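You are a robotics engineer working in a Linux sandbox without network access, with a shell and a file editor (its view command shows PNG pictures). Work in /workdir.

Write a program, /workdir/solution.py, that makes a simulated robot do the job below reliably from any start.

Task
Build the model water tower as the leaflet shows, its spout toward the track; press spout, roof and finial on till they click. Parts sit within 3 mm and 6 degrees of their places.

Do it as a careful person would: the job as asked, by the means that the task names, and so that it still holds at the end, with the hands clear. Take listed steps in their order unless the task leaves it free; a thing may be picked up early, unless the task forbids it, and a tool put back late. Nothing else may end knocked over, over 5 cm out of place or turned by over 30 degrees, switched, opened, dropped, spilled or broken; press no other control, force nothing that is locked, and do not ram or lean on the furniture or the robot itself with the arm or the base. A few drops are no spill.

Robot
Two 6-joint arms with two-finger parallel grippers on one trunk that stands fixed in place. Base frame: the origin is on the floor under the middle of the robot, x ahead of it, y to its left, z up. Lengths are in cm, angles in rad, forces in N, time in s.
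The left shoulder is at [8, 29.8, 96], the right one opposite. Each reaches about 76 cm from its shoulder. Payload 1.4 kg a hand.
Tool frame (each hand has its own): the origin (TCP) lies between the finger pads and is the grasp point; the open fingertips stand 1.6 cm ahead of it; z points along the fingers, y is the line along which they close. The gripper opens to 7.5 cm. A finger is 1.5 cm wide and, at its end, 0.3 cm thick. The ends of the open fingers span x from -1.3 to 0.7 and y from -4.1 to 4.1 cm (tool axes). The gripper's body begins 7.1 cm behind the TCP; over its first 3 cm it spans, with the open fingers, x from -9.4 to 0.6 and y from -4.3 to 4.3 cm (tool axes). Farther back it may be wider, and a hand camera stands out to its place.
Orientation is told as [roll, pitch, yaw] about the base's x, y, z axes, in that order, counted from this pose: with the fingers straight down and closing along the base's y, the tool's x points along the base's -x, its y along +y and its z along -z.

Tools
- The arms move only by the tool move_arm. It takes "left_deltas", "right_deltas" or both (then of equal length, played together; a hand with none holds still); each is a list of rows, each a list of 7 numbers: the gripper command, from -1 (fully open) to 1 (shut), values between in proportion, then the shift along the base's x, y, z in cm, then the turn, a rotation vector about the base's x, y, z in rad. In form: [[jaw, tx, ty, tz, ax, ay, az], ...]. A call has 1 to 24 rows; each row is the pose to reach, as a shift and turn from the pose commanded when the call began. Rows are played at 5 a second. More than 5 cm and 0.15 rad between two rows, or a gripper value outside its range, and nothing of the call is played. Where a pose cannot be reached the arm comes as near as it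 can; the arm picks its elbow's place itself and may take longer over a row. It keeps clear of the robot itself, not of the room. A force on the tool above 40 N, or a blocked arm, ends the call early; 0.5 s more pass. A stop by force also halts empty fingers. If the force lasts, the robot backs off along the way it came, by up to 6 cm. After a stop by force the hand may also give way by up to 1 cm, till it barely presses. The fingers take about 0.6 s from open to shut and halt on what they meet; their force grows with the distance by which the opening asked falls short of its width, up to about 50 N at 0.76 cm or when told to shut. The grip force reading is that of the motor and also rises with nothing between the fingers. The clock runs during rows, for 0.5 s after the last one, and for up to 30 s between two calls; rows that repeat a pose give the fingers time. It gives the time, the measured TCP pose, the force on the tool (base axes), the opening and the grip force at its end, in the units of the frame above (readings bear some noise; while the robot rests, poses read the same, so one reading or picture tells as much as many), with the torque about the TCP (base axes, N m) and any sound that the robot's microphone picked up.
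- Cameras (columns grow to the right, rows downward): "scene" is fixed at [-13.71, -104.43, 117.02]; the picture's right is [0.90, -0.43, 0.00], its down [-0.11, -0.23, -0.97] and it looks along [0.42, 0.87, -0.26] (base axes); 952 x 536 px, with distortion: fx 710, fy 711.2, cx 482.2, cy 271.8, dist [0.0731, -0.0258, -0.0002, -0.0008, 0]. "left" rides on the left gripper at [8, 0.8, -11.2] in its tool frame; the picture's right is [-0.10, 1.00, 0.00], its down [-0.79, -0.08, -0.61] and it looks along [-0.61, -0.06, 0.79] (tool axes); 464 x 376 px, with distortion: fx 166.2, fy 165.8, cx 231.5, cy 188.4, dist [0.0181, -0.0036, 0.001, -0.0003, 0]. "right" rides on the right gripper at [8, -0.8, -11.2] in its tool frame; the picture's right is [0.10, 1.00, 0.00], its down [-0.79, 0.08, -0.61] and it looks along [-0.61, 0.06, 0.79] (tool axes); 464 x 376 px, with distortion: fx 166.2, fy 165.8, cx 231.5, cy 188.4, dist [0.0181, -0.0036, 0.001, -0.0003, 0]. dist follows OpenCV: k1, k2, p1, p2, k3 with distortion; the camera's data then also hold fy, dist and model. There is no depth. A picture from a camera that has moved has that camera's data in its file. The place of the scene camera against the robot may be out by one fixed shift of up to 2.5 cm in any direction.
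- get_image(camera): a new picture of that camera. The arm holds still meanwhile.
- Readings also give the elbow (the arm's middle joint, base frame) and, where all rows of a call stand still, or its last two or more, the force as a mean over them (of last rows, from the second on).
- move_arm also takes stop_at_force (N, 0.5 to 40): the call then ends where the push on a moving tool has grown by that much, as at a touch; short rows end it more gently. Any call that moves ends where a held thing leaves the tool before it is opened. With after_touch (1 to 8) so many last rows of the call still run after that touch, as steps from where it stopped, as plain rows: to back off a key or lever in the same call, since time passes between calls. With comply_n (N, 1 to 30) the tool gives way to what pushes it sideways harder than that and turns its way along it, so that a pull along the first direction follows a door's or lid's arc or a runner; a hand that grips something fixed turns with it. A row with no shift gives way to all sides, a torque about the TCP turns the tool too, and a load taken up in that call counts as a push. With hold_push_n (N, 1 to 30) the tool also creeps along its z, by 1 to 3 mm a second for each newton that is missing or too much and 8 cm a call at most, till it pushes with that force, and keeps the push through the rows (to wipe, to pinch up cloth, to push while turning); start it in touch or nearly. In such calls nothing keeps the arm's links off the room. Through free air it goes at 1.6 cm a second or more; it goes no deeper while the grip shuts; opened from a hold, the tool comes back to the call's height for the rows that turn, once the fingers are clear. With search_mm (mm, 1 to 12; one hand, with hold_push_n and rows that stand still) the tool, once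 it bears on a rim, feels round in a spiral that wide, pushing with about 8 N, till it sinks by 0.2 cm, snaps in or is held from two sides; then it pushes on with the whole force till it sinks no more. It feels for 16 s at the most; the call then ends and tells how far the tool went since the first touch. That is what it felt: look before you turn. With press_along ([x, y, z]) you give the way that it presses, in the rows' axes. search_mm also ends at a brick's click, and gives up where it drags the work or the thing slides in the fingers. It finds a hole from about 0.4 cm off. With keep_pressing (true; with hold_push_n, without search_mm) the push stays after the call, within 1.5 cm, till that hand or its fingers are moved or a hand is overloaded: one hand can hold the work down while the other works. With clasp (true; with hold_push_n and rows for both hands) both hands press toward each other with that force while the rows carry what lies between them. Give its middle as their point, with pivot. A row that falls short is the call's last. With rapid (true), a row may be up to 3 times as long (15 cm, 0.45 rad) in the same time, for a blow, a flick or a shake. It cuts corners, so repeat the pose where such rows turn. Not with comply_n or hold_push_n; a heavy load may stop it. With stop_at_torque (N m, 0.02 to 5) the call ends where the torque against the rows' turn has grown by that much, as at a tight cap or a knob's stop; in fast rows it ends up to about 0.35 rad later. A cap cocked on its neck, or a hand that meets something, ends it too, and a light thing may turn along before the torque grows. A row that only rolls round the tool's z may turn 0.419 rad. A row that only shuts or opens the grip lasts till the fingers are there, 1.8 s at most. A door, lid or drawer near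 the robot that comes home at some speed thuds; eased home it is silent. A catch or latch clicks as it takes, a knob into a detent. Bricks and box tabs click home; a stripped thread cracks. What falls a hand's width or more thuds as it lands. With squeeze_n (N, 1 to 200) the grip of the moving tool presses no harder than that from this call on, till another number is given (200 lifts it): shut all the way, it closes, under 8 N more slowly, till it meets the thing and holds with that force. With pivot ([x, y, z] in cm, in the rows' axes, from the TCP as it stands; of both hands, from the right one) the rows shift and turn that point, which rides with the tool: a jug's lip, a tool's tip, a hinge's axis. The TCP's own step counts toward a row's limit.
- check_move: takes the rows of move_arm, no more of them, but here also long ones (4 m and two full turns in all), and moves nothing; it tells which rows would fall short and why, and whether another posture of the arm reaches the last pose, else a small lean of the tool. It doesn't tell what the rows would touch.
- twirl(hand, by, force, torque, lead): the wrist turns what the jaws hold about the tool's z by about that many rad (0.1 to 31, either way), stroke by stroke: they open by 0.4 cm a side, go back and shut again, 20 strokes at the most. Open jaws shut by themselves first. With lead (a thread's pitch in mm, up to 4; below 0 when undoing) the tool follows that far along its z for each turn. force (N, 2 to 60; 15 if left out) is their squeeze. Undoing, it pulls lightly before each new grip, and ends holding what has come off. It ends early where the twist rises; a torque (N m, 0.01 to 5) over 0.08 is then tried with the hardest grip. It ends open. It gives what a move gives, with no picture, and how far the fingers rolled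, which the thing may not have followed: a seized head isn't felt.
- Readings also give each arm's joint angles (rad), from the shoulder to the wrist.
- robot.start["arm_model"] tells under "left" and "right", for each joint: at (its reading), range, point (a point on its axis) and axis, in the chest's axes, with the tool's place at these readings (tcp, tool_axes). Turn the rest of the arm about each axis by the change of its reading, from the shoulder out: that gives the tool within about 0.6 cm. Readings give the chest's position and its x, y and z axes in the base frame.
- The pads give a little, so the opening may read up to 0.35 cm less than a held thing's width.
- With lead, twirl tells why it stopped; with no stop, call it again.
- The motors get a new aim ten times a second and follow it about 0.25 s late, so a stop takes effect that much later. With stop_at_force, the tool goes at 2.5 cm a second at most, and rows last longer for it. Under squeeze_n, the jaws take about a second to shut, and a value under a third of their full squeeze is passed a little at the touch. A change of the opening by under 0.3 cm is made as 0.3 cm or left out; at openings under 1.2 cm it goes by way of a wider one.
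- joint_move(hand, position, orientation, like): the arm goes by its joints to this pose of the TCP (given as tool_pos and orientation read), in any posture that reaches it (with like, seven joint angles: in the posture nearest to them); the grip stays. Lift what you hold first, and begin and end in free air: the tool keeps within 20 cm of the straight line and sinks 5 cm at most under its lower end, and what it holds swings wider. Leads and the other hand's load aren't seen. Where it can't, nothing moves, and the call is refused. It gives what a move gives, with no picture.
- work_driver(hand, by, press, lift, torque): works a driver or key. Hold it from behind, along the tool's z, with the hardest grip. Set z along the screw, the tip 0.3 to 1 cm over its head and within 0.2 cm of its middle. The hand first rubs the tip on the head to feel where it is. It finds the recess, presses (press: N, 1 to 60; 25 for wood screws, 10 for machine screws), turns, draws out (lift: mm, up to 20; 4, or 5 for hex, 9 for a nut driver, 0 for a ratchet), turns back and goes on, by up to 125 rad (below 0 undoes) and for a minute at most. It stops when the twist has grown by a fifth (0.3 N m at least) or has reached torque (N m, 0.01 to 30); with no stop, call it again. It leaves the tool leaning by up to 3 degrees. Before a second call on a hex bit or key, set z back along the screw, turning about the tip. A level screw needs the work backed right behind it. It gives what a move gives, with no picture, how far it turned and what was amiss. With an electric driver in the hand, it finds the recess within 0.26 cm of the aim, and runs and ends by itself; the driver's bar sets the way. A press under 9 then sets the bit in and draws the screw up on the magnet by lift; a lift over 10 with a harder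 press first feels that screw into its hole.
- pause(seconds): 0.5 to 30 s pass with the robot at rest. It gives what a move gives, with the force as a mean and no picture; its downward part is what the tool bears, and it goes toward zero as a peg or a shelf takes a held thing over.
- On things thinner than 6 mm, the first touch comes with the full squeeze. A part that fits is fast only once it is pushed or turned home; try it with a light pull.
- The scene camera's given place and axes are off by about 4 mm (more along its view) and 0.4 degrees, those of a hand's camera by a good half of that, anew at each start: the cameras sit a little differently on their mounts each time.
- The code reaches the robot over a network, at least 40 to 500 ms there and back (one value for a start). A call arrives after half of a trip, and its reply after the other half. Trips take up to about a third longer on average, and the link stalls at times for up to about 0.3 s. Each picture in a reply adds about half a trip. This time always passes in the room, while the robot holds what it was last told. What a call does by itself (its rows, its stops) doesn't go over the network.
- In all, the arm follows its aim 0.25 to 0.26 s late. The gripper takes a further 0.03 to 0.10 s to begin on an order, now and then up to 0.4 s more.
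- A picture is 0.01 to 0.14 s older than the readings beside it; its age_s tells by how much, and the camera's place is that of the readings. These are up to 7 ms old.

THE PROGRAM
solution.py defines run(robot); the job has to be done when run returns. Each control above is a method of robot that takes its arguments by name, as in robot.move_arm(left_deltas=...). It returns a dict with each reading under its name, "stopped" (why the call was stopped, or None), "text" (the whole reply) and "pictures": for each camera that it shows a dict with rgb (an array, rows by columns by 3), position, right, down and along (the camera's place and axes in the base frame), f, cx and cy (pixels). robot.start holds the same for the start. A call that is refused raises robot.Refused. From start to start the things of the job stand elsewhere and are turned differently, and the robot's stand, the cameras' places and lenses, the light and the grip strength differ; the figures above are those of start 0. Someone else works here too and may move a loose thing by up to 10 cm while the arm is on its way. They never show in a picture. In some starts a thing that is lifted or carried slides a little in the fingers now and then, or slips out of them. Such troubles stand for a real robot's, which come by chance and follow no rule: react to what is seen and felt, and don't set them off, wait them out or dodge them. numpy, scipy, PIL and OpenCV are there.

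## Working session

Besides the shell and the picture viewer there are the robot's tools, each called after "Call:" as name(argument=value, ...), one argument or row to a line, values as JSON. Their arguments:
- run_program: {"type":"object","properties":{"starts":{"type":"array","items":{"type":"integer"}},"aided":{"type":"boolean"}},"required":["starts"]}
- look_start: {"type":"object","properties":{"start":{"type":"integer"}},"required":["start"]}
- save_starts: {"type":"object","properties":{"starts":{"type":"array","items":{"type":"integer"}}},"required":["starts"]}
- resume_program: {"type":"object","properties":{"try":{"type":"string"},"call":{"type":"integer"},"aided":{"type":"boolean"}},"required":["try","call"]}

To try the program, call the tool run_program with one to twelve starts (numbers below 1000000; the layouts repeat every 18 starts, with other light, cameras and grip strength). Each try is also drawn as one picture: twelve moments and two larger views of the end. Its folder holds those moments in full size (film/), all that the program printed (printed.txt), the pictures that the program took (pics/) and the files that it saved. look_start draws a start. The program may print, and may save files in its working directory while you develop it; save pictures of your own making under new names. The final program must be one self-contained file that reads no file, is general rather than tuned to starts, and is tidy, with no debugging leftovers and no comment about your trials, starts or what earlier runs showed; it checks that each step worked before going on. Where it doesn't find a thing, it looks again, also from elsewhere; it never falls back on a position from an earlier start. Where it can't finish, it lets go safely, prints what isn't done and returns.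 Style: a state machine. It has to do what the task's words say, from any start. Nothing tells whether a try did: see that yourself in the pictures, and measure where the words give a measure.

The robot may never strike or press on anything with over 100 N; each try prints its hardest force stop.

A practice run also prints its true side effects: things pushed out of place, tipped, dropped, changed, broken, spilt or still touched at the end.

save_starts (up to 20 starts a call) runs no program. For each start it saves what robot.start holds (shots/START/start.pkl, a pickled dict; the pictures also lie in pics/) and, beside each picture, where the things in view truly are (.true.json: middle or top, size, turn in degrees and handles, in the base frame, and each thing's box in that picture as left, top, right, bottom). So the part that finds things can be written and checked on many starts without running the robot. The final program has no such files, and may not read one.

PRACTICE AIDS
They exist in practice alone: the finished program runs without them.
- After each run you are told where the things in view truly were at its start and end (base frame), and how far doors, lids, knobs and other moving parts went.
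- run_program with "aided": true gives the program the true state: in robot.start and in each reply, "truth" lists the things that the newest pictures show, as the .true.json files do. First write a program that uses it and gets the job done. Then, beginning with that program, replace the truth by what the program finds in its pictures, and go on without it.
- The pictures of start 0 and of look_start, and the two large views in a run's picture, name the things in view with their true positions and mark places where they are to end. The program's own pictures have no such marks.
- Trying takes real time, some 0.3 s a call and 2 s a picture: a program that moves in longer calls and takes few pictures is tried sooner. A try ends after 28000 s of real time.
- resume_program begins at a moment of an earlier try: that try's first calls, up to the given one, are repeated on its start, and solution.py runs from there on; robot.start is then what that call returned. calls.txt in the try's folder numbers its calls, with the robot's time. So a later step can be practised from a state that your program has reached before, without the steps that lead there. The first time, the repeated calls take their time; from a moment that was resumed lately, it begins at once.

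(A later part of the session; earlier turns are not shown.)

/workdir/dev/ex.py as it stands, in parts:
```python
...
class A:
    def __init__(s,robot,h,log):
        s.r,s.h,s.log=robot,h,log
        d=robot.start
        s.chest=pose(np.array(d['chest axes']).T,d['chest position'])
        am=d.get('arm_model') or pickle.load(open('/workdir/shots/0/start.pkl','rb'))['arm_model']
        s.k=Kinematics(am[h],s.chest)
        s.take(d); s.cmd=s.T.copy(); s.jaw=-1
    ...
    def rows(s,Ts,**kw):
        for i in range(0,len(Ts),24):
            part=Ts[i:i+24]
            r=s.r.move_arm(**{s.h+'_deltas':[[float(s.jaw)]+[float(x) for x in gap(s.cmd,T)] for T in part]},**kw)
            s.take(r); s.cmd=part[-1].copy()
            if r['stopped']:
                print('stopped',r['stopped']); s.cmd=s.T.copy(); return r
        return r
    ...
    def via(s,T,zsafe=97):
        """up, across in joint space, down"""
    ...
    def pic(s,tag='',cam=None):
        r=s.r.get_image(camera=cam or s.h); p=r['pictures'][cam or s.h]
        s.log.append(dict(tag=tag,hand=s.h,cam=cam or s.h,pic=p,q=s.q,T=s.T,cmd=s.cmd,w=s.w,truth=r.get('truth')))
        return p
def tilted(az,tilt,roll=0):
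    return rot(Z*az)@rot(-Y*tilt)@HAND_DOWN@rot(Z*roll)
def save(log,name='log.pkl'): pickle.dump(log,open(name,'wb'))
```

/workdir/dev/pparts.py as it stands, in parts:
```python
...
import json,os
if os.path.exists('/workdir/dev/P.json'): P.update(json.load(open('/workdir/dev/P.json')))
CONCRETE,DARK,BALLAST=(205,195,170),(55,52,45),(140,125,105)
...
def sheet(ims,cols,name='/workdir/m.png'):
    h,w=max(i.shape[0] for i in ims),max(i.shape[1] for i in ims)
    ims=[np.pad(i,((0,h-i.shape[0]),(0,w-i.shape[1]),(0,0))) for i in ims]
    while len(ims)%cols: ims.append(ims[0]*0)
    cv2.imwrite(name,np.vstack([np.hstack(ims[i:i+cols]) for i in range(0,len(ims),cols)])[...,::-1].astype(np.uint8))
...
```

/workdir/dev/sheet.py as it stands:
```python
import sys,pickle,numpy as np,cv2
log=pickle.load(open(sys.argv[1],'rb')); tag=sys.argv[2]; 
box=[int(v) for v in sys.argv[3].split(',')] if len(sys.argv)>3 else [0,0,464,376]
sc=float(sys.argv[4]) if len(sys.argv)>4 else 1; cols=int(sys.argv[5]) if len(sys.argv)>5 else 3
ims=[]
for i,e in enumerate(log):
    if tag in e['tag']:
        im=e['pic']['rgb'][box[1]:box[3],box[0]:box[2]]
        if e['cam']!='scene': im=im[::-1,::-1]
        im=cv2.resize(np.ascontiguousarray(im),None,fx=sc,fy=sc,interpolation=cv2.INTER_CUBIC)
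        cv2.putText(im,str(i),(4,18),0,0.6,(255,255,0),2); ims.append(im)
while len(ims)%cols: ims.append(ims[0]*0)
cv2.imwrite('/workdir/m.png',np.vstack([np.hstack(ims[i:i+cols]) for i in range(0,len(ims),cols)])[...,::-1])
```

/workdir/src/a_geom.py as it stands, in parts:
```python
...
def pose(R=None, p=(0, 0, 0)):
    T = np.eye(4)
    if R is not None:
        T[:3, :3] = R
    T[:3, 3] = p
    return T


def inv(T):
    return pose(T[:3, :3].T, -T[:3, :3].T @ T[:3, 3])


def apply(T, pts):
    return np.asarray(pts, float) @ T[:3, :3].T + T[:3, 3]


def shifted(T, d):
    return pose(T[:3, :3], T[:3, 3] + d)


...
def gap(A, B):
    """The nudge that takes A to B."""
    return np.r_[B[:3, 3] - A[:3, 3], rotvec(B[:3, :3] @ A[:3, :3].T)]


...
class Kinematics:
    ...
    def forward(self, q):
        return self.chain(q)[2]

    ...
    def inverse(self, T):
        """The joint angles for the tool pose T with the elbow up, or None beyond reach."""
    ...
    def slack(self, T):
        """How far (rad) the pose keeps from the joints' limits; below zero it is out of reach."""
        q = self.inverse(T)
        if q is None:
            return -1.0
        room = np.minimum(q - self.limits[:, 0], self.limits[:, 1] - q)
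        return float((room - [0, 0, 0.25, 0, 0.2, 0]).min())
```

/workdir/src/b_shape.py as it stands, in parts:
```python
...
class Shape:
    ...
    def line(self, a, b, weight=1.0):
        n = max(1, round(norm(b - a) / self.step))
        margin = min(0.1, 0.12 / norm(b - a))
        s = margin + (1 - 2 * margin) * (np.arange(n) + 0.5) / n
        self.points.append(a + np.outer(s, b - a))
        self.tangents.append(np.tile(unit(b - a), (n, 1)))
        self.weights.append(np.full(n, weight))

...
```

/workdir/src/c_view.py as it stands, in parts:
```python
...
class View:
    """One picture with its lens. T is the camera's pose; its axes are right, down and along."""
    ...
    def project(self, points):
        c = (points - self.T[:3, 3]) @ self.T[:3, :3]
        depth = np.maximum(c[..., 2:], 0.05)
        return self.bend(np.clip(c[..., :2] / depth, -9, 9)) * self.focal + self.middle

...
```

View /workdir/m.png

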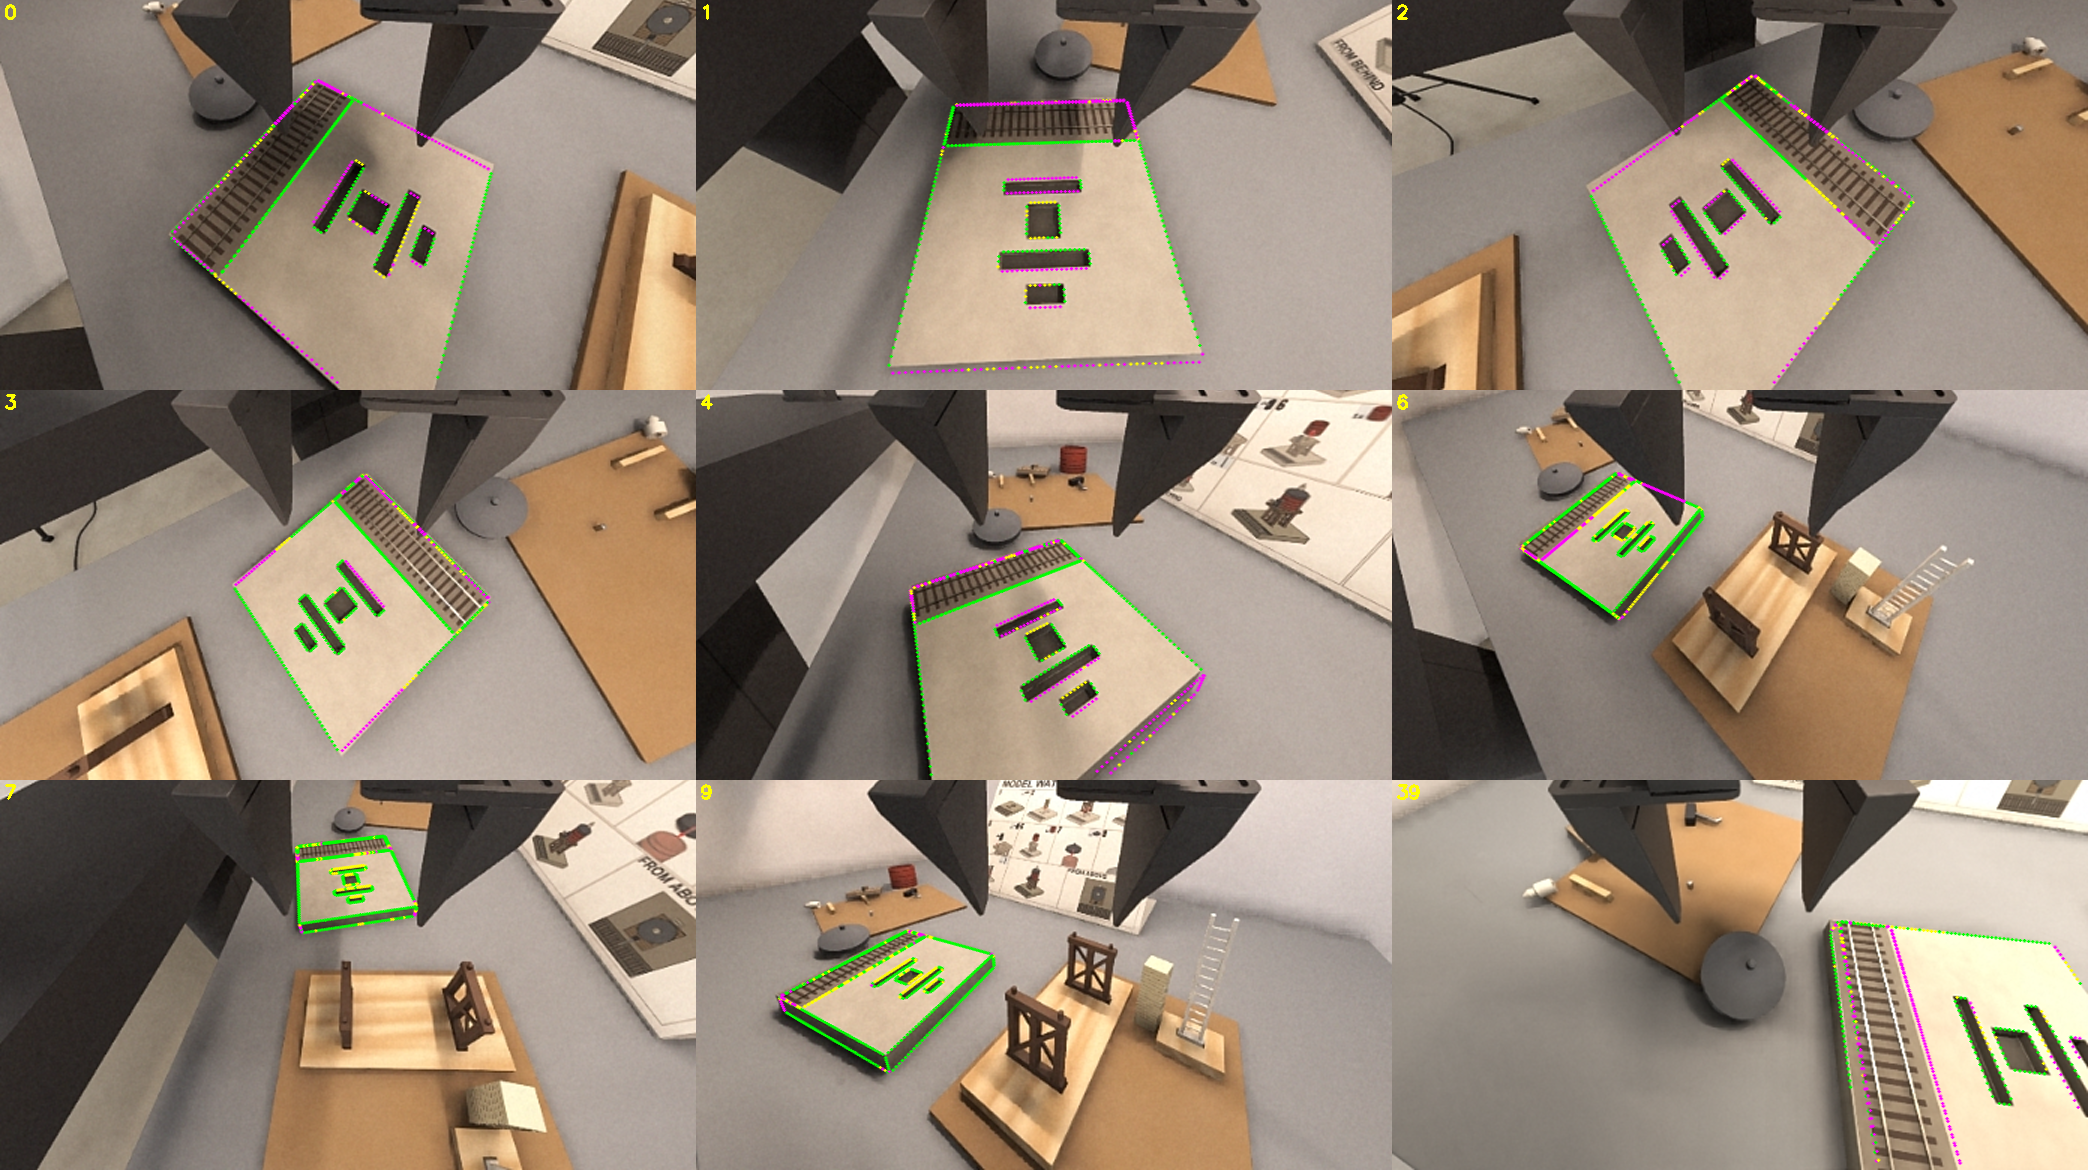

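```bash
cd /workdir; cat > solution.py <<'E'
import sys; sys.path.insert(0,'/workdir/dev')
from ex import *
def run(robot):
    log=[]
    L,R=A(robot,'left',log),A(robot,'right',log)
    sc=robot.start['pictures']['scene']
    c=sc['position']+sc['along']*36
    azc=math.atan2(sc['along'][1],sc['along'][0])
    for az in (azc-np.pi/2,azc-np.pi*.75,azc-np.pi):
        T=pose(tilted(az,0),c+[-3*math.cos(az),-3*math.sin(az),-2]); print(T[:3,3],R.k.slack(T))
        for j in (-1,0.6):
            R.jaw=j; R.via(T,90); R.rows([T]*3); R.pic('grip',cam='scene')
    T=pose(tilted(0,0.5),[45,-30,100]); R.via(T)
    for j in (-1,-.5,0,.5,.8,1):
        R.jaw=j; R.rows([T]*3); R.pic('jaw'); print(j,R.w,R.last['right_grasp_force'])
    T=pose(tilted(0.7,0.35),[35,-7,84]); R.via(T,92); R.rows([T]*2); R.pic('small')
    def rep(tag,pic=True):
        g=gap(R.cmd,R.T); print(tag,'cmd',gap(T,R.cmd)[:3],'err',g[:3],g[3:],'dq',R.q-R.k.inverse(R.cmd),R.F)
        if pic: R.pic('small')
    rep('0')
    for ax in (X,Y,Z):
        for d in (0.1,0.2,0.3,0.5,0.3,0.1,0,-0.2,0):
            R.rows([shifted(T,ax*d)]); rep('step',d in(0.2,0.5,0.1,-0.2))
    rng=np.random.default_rng(0)
    for amp in (0.004,0.008,0.016):
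      for k in range(3):
        G=shifted(T,rng.normal(size=3)*0.5); q=R.k.inverse(G)
        R.rows([G]); rep('plain',False)
        seq=[]
        for i in range(8): seq+=[G@inv(R.k.forward(q))@R.k.forward(q+amp*(-1)**i*(1-i/8)*np.array([1,1,-1,1,1,1]))]*2
        R.rows(seq+[G]); rep('dither %.3f'%amp,k==0)
    robot.pause(seconds=5); R.rows([R.cmd]); rep('pause')
    save(log)
E
```

```text
(no output)
```

Call:
run_program(
  starts=[4],
)

```text
start 4: the program ran to its end; ended at 137 s after 101 calls; force stops 0; side effects: none; picture: runs/006_start4/film.png
truly, at the start (base frame, cm): water tower footing middle [31.5, -9.4, 73.0], turned -167.0 degrees; frost casing middle [43.3, -34.7, 76.1], turned -96.0 degrees; trestle bent middle [32.4, -28.9, 76.6], turned -88.0 degrees; trestle bent middle [42.4, -28.4, 76.6], turned -88.0 degrees; tank platform middle [41.0, 25.0, 73.7], turned -25.0 degrees; water tank middle [49.3, 25.1, 74.8], turned 83.0 degrees; tower ladder middle [42.8, -38.4, 79.2], turned -88.0 degrees; water spout middle [47.2, 15.8, 73.2], turned -86.0 degrees; tank roof middle [30.8, 4.9, 74.2], turned 4.0 degrees; roof finial middle [31.7, 24.3, 73.2], turned 54.0 degrees; tank parts rack middle [41.2, 13.8, 72.8], turned -98.0 degrees; trestle parts rack middle [37.6, -33.1, 72.8], turned -88.0 degrees; water tower leaflet middle [69.0, -7.2, 85.3], turned -86.0 degrees
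truly, at the end (base frame, cm): water tower footing middle [31.5, -9.4, 73.0], turned -167.0 degrees; frost casing middle [43.3, -34.7, 76.1], turned -96.0 degrees; trestle bent middle [32.4, -28.9, 76.6], turned -88.0 degrees; trestle bent middle [42.4, -28.4, 76.6], turned -88.0 degrees; tank platform middle [41.0, 25.0, 73.7], turned -25.0 degrees; water tank middle [49.3, 25.1, 74.8], turned 83.0 degrees; tower ladder middle [42.8, -38.4, 79.2], turned -88.0 degrees; water spout middle [47.2, 15.8, 73.2], turned -86.0 degrees; tank roof middle [30.8, 4.9, 74.2], turned 4.0 degrees; roof finial middle [31.7, 24.3, 73.2], turned 54.0 degrees; tank parts rack middle [41.2, 13.8, 72.8], turned -98.0 degrees; trestle parts rack middle [37.6, -33.1, 72.8], turned -88.0 degrees; water tower leaflet middle [69.0, -7.2, 85.3], turned -86.0 degrees
] err [ 0.028  0.028 -0.011] [ 0.001 -0.    -0.005] dq [-0.001  0.001 -0.    -0.002 -0.001  0.005] [ 1.3 -0.3  0.7]
dither 0.004 cmd [ 0.052 -0.268  0.181] err [0.028 0.028 0.019] [ 0.003 -0.001 -0.003] dq [-0.001 -0.001 -0.    -0.002 -0.001  0.005] [ 0.5  1.  -0.8]
plain cmd [ 0.652  0.474 -0.352] err [-0.032 -0.014  0.012] [ 0.001  0.002 -0.001] dq [-0.001 -0.002  0.001 -0.    -0.001  0.002] [-2.8 -2.1  0.4]
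dither 0.004 cmd [ 0.652  0.474 -0.352] err [0.008 0.036 0.032] [ 0.005  0.    -0.003] dq [-0.    -0.002  0.001 -0.002 -0.001  0.004] [-0.1  1.4 -0.1]
plain cmd [-0.633 -0.312  0.021] err [-0.027 -0.028 -0.021] [ 0.001  0.005 -0.001] dq [-0.001  0.002 -0.002  0.004 -0.002  0.001] [ 3.7  1.6 -1.2]
dither 0.008 cmd [-0.633 -0.312  0.021] err [-0.017  0.012  0.019] [0.004 0.002 0.001] dq [-0.001 -0.002  0.001 -0.002 -0.004 -0.001] [-0.6  0.3 -1. ]
plain cmd [-1.163 -0.109 -0.623] err [ 0.013 -0.061  0.133] [0.004 0.002 0.002] dq [-0.003 -0.005 -0.001  0.002 -0.006 -0.004] [ 0.7  0.2 -0.1]
dither 0.008 cmd [-1.163 -0.109 -0.623] err [0.013 0.019 0.013] [ 0.005 -0.003 -0.005] dq [ 0.001 -0.003  0.003 -0.005  0.001  0.005] [-1.7 -0.9  0.1]
plain cmd [-0.366 -0.272 -0.158] err [-0.024  0.032 -0.062] [ 0.004 -0.005 -0.006] dq [ 0.001 -0.004  0.008 -0.011  0.004  0.006] [-2.7 -1.5  0.2]
dither 0.008 cmd [-0.366 -0.272 -0.158] err [-0.064 -0.068 -0.052] [0.    0.005 0.005] dq [-0.001  0.001  0.001  0.001 -0.005 -0.004] [ 0.2  1.  -1.1]
plain cmd [ 0.206  0.521 -0.064] err [ 0.034 -0.051  0.024] [0.003 0.    0.004] dq [-0.003 -0.002  0.003 -0.004 -0.006 -0.006] [-2.8 -2.8 -0.3]
dither 0.016 cmd [ 0.206  0.521 -0.064] err [ 0.084  0.059 -0.006] [ 0.002  0.    -0.003] dq [ 0.     0.002 -0.002 -0.001 -0.001  0.003] [ 0.1 -0.4  0.9]
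plain cmd [ 0.683 -0.333  0.176] err [ 0.047  0.043 -0.066] [ 0.001 -0.001 -0.005] dq [ 0.001  0.002 -0.002 -0.003  0.004  0.007] [ 0.8  1.3 -1.7]
dither 0.016 cmd [ 0.683 -0.333  0.176] err [ 0.057 -0.007  0.004] [ 0.001 -0.001  0.   ] dq [-0.001  0.    -0.002 -0.002 -0.001 -0.002] [-1.9 -2.   0. ]
plain cmd [ 0.452  0.047 -0.372] err [-0.012 -0.067  0.022] [0.001 0.002 0.004] dq [-0.002 -0.003  0.002  0.001 -0.005 -0.004] [-0.1 -0.3  0.8]
dither 0.016 cmd [ 0.452  0.047 -0.372] err [ 0.008 -0.017 -0.038] [ 0.001  0.002 -0.001] dq [-0.001  0.001 -0.    -0.001 -0.001  0.001] [ 0.  -0.1 -0.2]
pause cmd [ 0.452  0.047 -0.372] err [ 0.028 -0.007 -0.018] [ 0.002  0.    -0.001] dq [-0.001  0.001 -0.    -0.001 -0.001  0.001] [-0.9  0.1  0.3]
```

```bash
cd /workdir; head -38 runs/006_start4/printed.txt | cut -c1-170; python3 dev/sheet.py runs/006_start4/log.pkl grip 200,0,760,440 1.1 3; cp m.png m1.png; python3 dev/sheet.py runs/006_start4/log.pkl jaw 92,130,372,376 2.2 3
```

```text
[ 27.07  -50.099  94.128] 0.34561864862535674
[ 28.41  -48.235  94.128] 0.3447618756580044
[ 30.676 -47.864  94.128] 0.35057449011126596
-1 7.5 0.2
-0.5 5.6 0.1
0 3.81 0.0
0.5 1.9 0.1
0.8 0.8 0.0
1 0.0 39.7
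0 cmd [0. 0. 0.] err [ 0.04 -0.04  0.04] [ 0.004 -0.002 -0.003] dq [-0.002 -0.004  0.004 -0.005 -0.001  0.003] [-0.9 -0.4  1.4]
step cmd [0.1 0.  0. ] err [-0.07 -0.04  0.03] [ 0.004 -0.002 -0.003] dq [-0.    -0.006  0.008 -0.006 -0.     0.005] [-0.4 -1.   1.3]
step cmd [0.2 0.  0. ] err [-0.02  0.05  0.05] [ 0.004 -0.002 -0.004] dq [ 0.002 -0.004  0.005 -0.006  0.     0.007] [-2.2 -1.9 -0.3]
step cmd [0.3 0.  0. ] err [0.   0.02 0.03] [ 0.004 -0.002 -0.004] dq [ 0.001 -0.005  0.004 -0.007  0.001  0.004] [-2.6 -1.3 -0.3]
step cmd [0.5 0.  0. ] err [0.01 0.   0.07] [ 0.004 -0.005 -0.005] dq [ 0.001 -0.006  0.005 -0.006  0.002  0.006] [-1.6 -1.8 -0.1]
step cmd [0.3 0.  0. ] err [ 0.01 -0.04 -0.04] [ 0.002 -0.002 -0.004] dq [-0.001 -0.001  0.004 -0.005  0.001  0.003] [ 1.4  1.3 -0.3]
step cmd [0.1 0.  0. ] err [-0.02 -0.05 -0.1 ] [ 0.001  0.002 -0.001] dq [-0.     0.001  0.002 -0.003 -0.     0.001] [ 2.2  0.2 -0.4]
step cmd [0. 0. 0.] err [-0.05 -0.03 -0.07] [ 0.002  0.    -0.001] dq [-0.001  0.     0.002 -0.002 -0.001  0.001] [ 2.1  0.9 -0.4]
step cmd [-0.2  0.   0. ] err [-0.05 -0.03 -0.09] [ 0.     0.001 -0.002] dq [-0.    -0.001  0.004 -0.003 -0.001  0.002] [ 2.8  1.6 -0.7]
step cmd [0. 0. 0.] err [-0.04  0.04  0.  ] [ 0.005 -0.001 -0.003] dq [-0.001 -0.004  0.005 -0.005 -0.001  0.003] [-2.2 -0.2  0.9]
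step cmd [0.  0.1 0. ] err [0.01 0.06 0.06] [ 0.004 -0.002 -0.001] dq [ 0.001 -0.004  0.003 -0.005 -0.001  0.003] [-1.6 -1.7 -0.3]
step cmd [0.  0.2 0. ] err [ 0.   -0.05  0.  ] [ 0.004 -0.002 -0.001] dq [-0.001 -0.004  0.006 -0.006 -0.002  0.001] [-2.1 -2.3  0.1]
step cmd [0.  0.3 0. ] err [ 0.01 -0.02  0.05] [ 0.007 -0.002 -0.001] dq [-0.002 -0.005  0.006 -0.006 -0.002  0.   ] [-1.6 -1.5 -0.3]
step cmd [0.  0.5 0. ] err [ 0.11 -0.01  0.07] [ 0.007 -0.002 -0.001] dq [-0.003 -0.003  0.003 -0.006 -0.004 -0.002] [-2.  -2.2 -0.4]
step cmd [0.  0.3 0. ] err [-0.02 -0.03 -0.06] [ 0.003  0.001 -0.003] dq [-0.002 -0.001  0.004 -0.004 -0.002  0.002] [2.4 1.3 0.2]
step cmd [0.  0.1 0. ] err [ 0.    0.06 -0.03] [ 0.003  0.001 -0.005] dq [ 0.001  0.001  0.001 -0.003 -0.001  0.004] [ 2.2  1.3 -0.5]
step cmd [0. 0. 0.] err [-0.07 -0.04 -0.05] [ 0.002  0.    -0.005] dq [-0.001 -0.004  0.005 -0.004 -0.001  0.005] [ 2.7  2.9 -1.1]
step cmd [ 0.  -0.2  0. ] err [-0.05  0.02 -0.07] [ 0.001  0.002 -0.004] dq [ 0.     0.     0.001 -0.003  0.001  0.005] [ 1.4  1.6 -0.3]
step cmd [0. 0. 0.] err [-0.02  0.    0.01] [ 0.003 -0.    -0.003] dq [-0.001 -0.002  0.004 -0.004 -0.     0.003] [-1.5 -1.3 -0.3]
step cmd [0.  0.  0.1] err [-0.02  0.03 -0.03] [ 0.003 -0.    -0.001] dq [-0.001 -0.002  0.004 -0.006 -0.     0.003] [ 0.2 -0.2  0. ]
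step cmd [0.  0.  0.2] err [-0.01  0.05 -0.09] [ 0.003 -0.    -0.001] dq [ 0.001 -0.     0.004 -0.007 -0.     0.003] [-0.3 -0.1 -0.4]
step cmd [0.  0.  0.3] err [ 0.09  0.02 -0.06] [ 0.004 -0.002 -0.003] dq [-0.001 -0.     0.003 -0.008 -0.     0.003] [-0.2 -0.7 -0.5]
step cmd [0.  0.  0.5] err [-0.03  0.03 -0.14] [ 0.003 -0.002 -0.002] dq [ 0.001 -0.001  0.007 -0.009 -0.     0.003] [ 0.2 -0.3 -1.2]
step cmd [0.  0.  0.3] err [0.02 0.01 0.01] [ 0.003 -0.    -0.002] dq [-0.001 -0.001  0.003 -0.004 -0.     0.003] [ 1.8  0.  -1.6]
step cmd [0.  0.  0.1] err [-0.02  0.    0.07] [ 0.003 -0.    -0.002] dq [-0.001 -0.004  0.002 -0.002 -0.     0.003] [-0.3  0.2  0.1]
step cmd [0. 0. 0.] err [-0.02  0.    0.17] [ 0.003 -0.    -0.002] dq [-0.001 -0.006  0.     0.002 -0.     0.003] [-0.3 -0.1  0.7]
step cmd [ 0.   0.  -0.2] err [-0.04  0.02  0.16] [ 0.003 -0.001 -0.001] dq [ 0.001 -0.006  0.002  0.003 -0.     0.003] [ 0.3 -0.6  2.2]
step cmd [0. 0. 0.] err [-0.02 -0.01  0.05] [ 0.003 -0.    -0.002] dq [-0.001 -0.004  0.004 -0.004 -0.     0.003] [ 0.8  0.9 -2.4]
plain cmd [ 0.063 -0.066  0.32 ] err [-0.013 -0.014 -0.06 ] [ 0.003 -0.001 -0.004] dq [ 0.001 -0.001  0.005 -0.007 -0.     0.004] [ 0.   0.4 -0.8]
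```

View /workdir/m1.png

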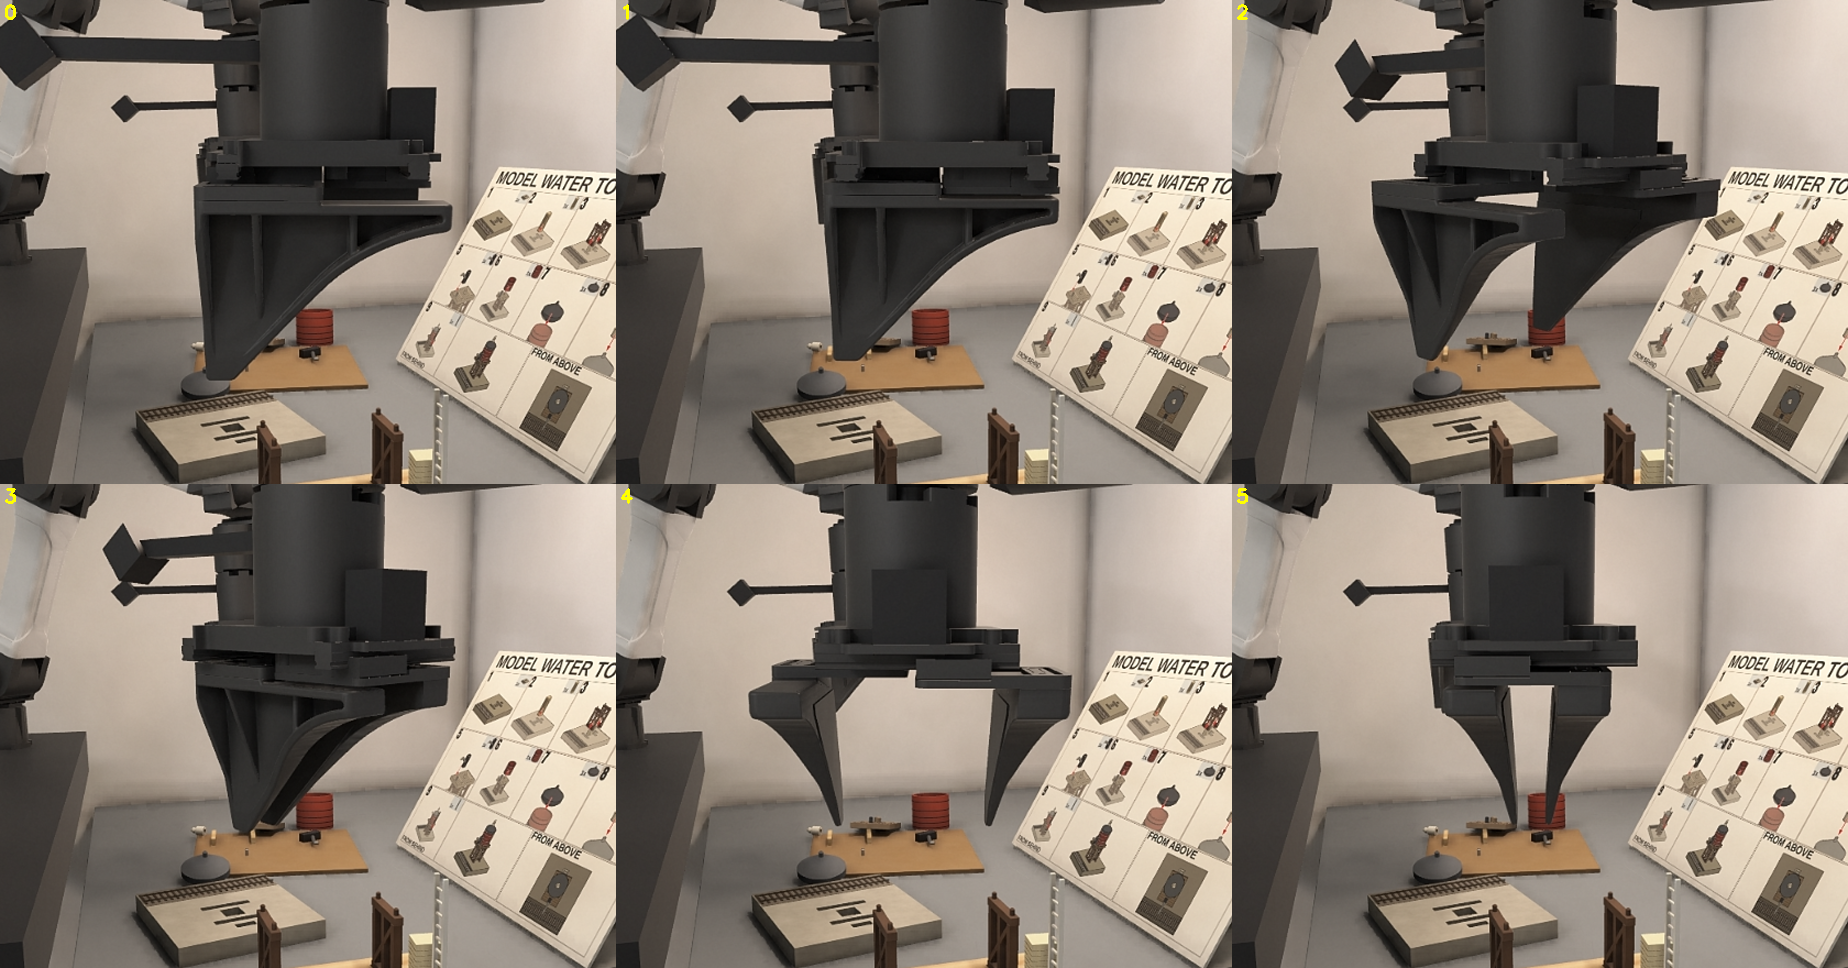

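View /workdir/m.png

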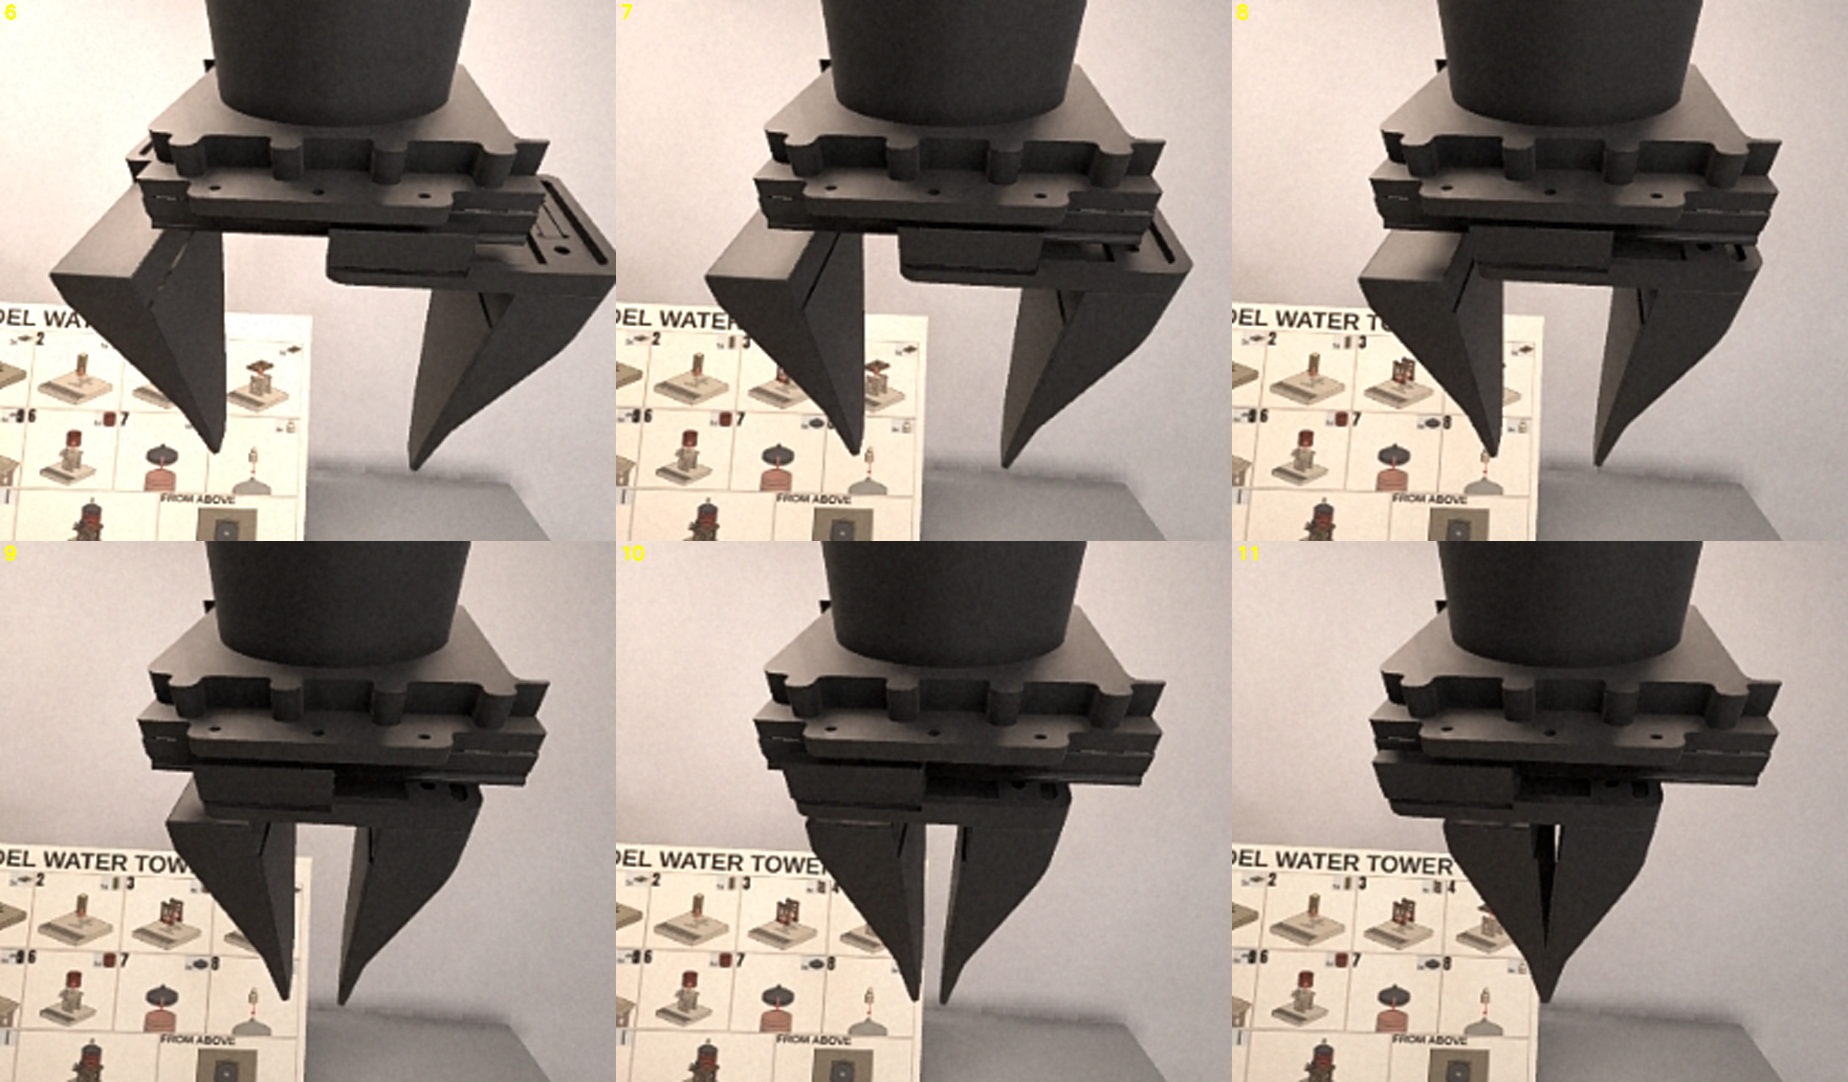

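```bash
cd /workdir/dev; cat > t2.py <<'E'
from pparts import *
import pickle
log=pickle.load(open('/workdir/runs/006_start4/log.pkl','rb'))
ims=[]
for i,mode in ((1,'xz'),(4,'yz')):
    e=log[i]; v=View(e['pic']); T=e['T']; eye=apply(inv(T),v.T[:3,3]); print(eye,e['w'])
    s=1/40
    a,z=np.meshgrid(np.arange(-12,11,s),np.arange(-15,3,s))
    g=np.stack([a,a*0+np.sign(eye[1])*1.2,z],-1) if mode=='xz' else np.stack([a*0-0.3,a,z],-1)
    im=cv2.remap(np.clip(v.rgb,0,140)*1.8,v.project(apply(T,g)).astype(np.float32),None,cv2.INTER_CUBIC)
    for k in range(24):
        cv2.line(im,(k*40,0),(k*40,900),(0,160,160) if k!=12 else (255,0,0),1);cv2.line(im,(0,k*40),(1000,k*40),(0,160,160) if k!=15 else (255,0,0),1)
    ims.append(np.clip(im,0,255))
sheet(ims,2)
E
python3 t2.py
```

```text
[ -2.892 -35.2    -9.366] 1.5
[-38.295  -0.135  -9.398] 7.49
```

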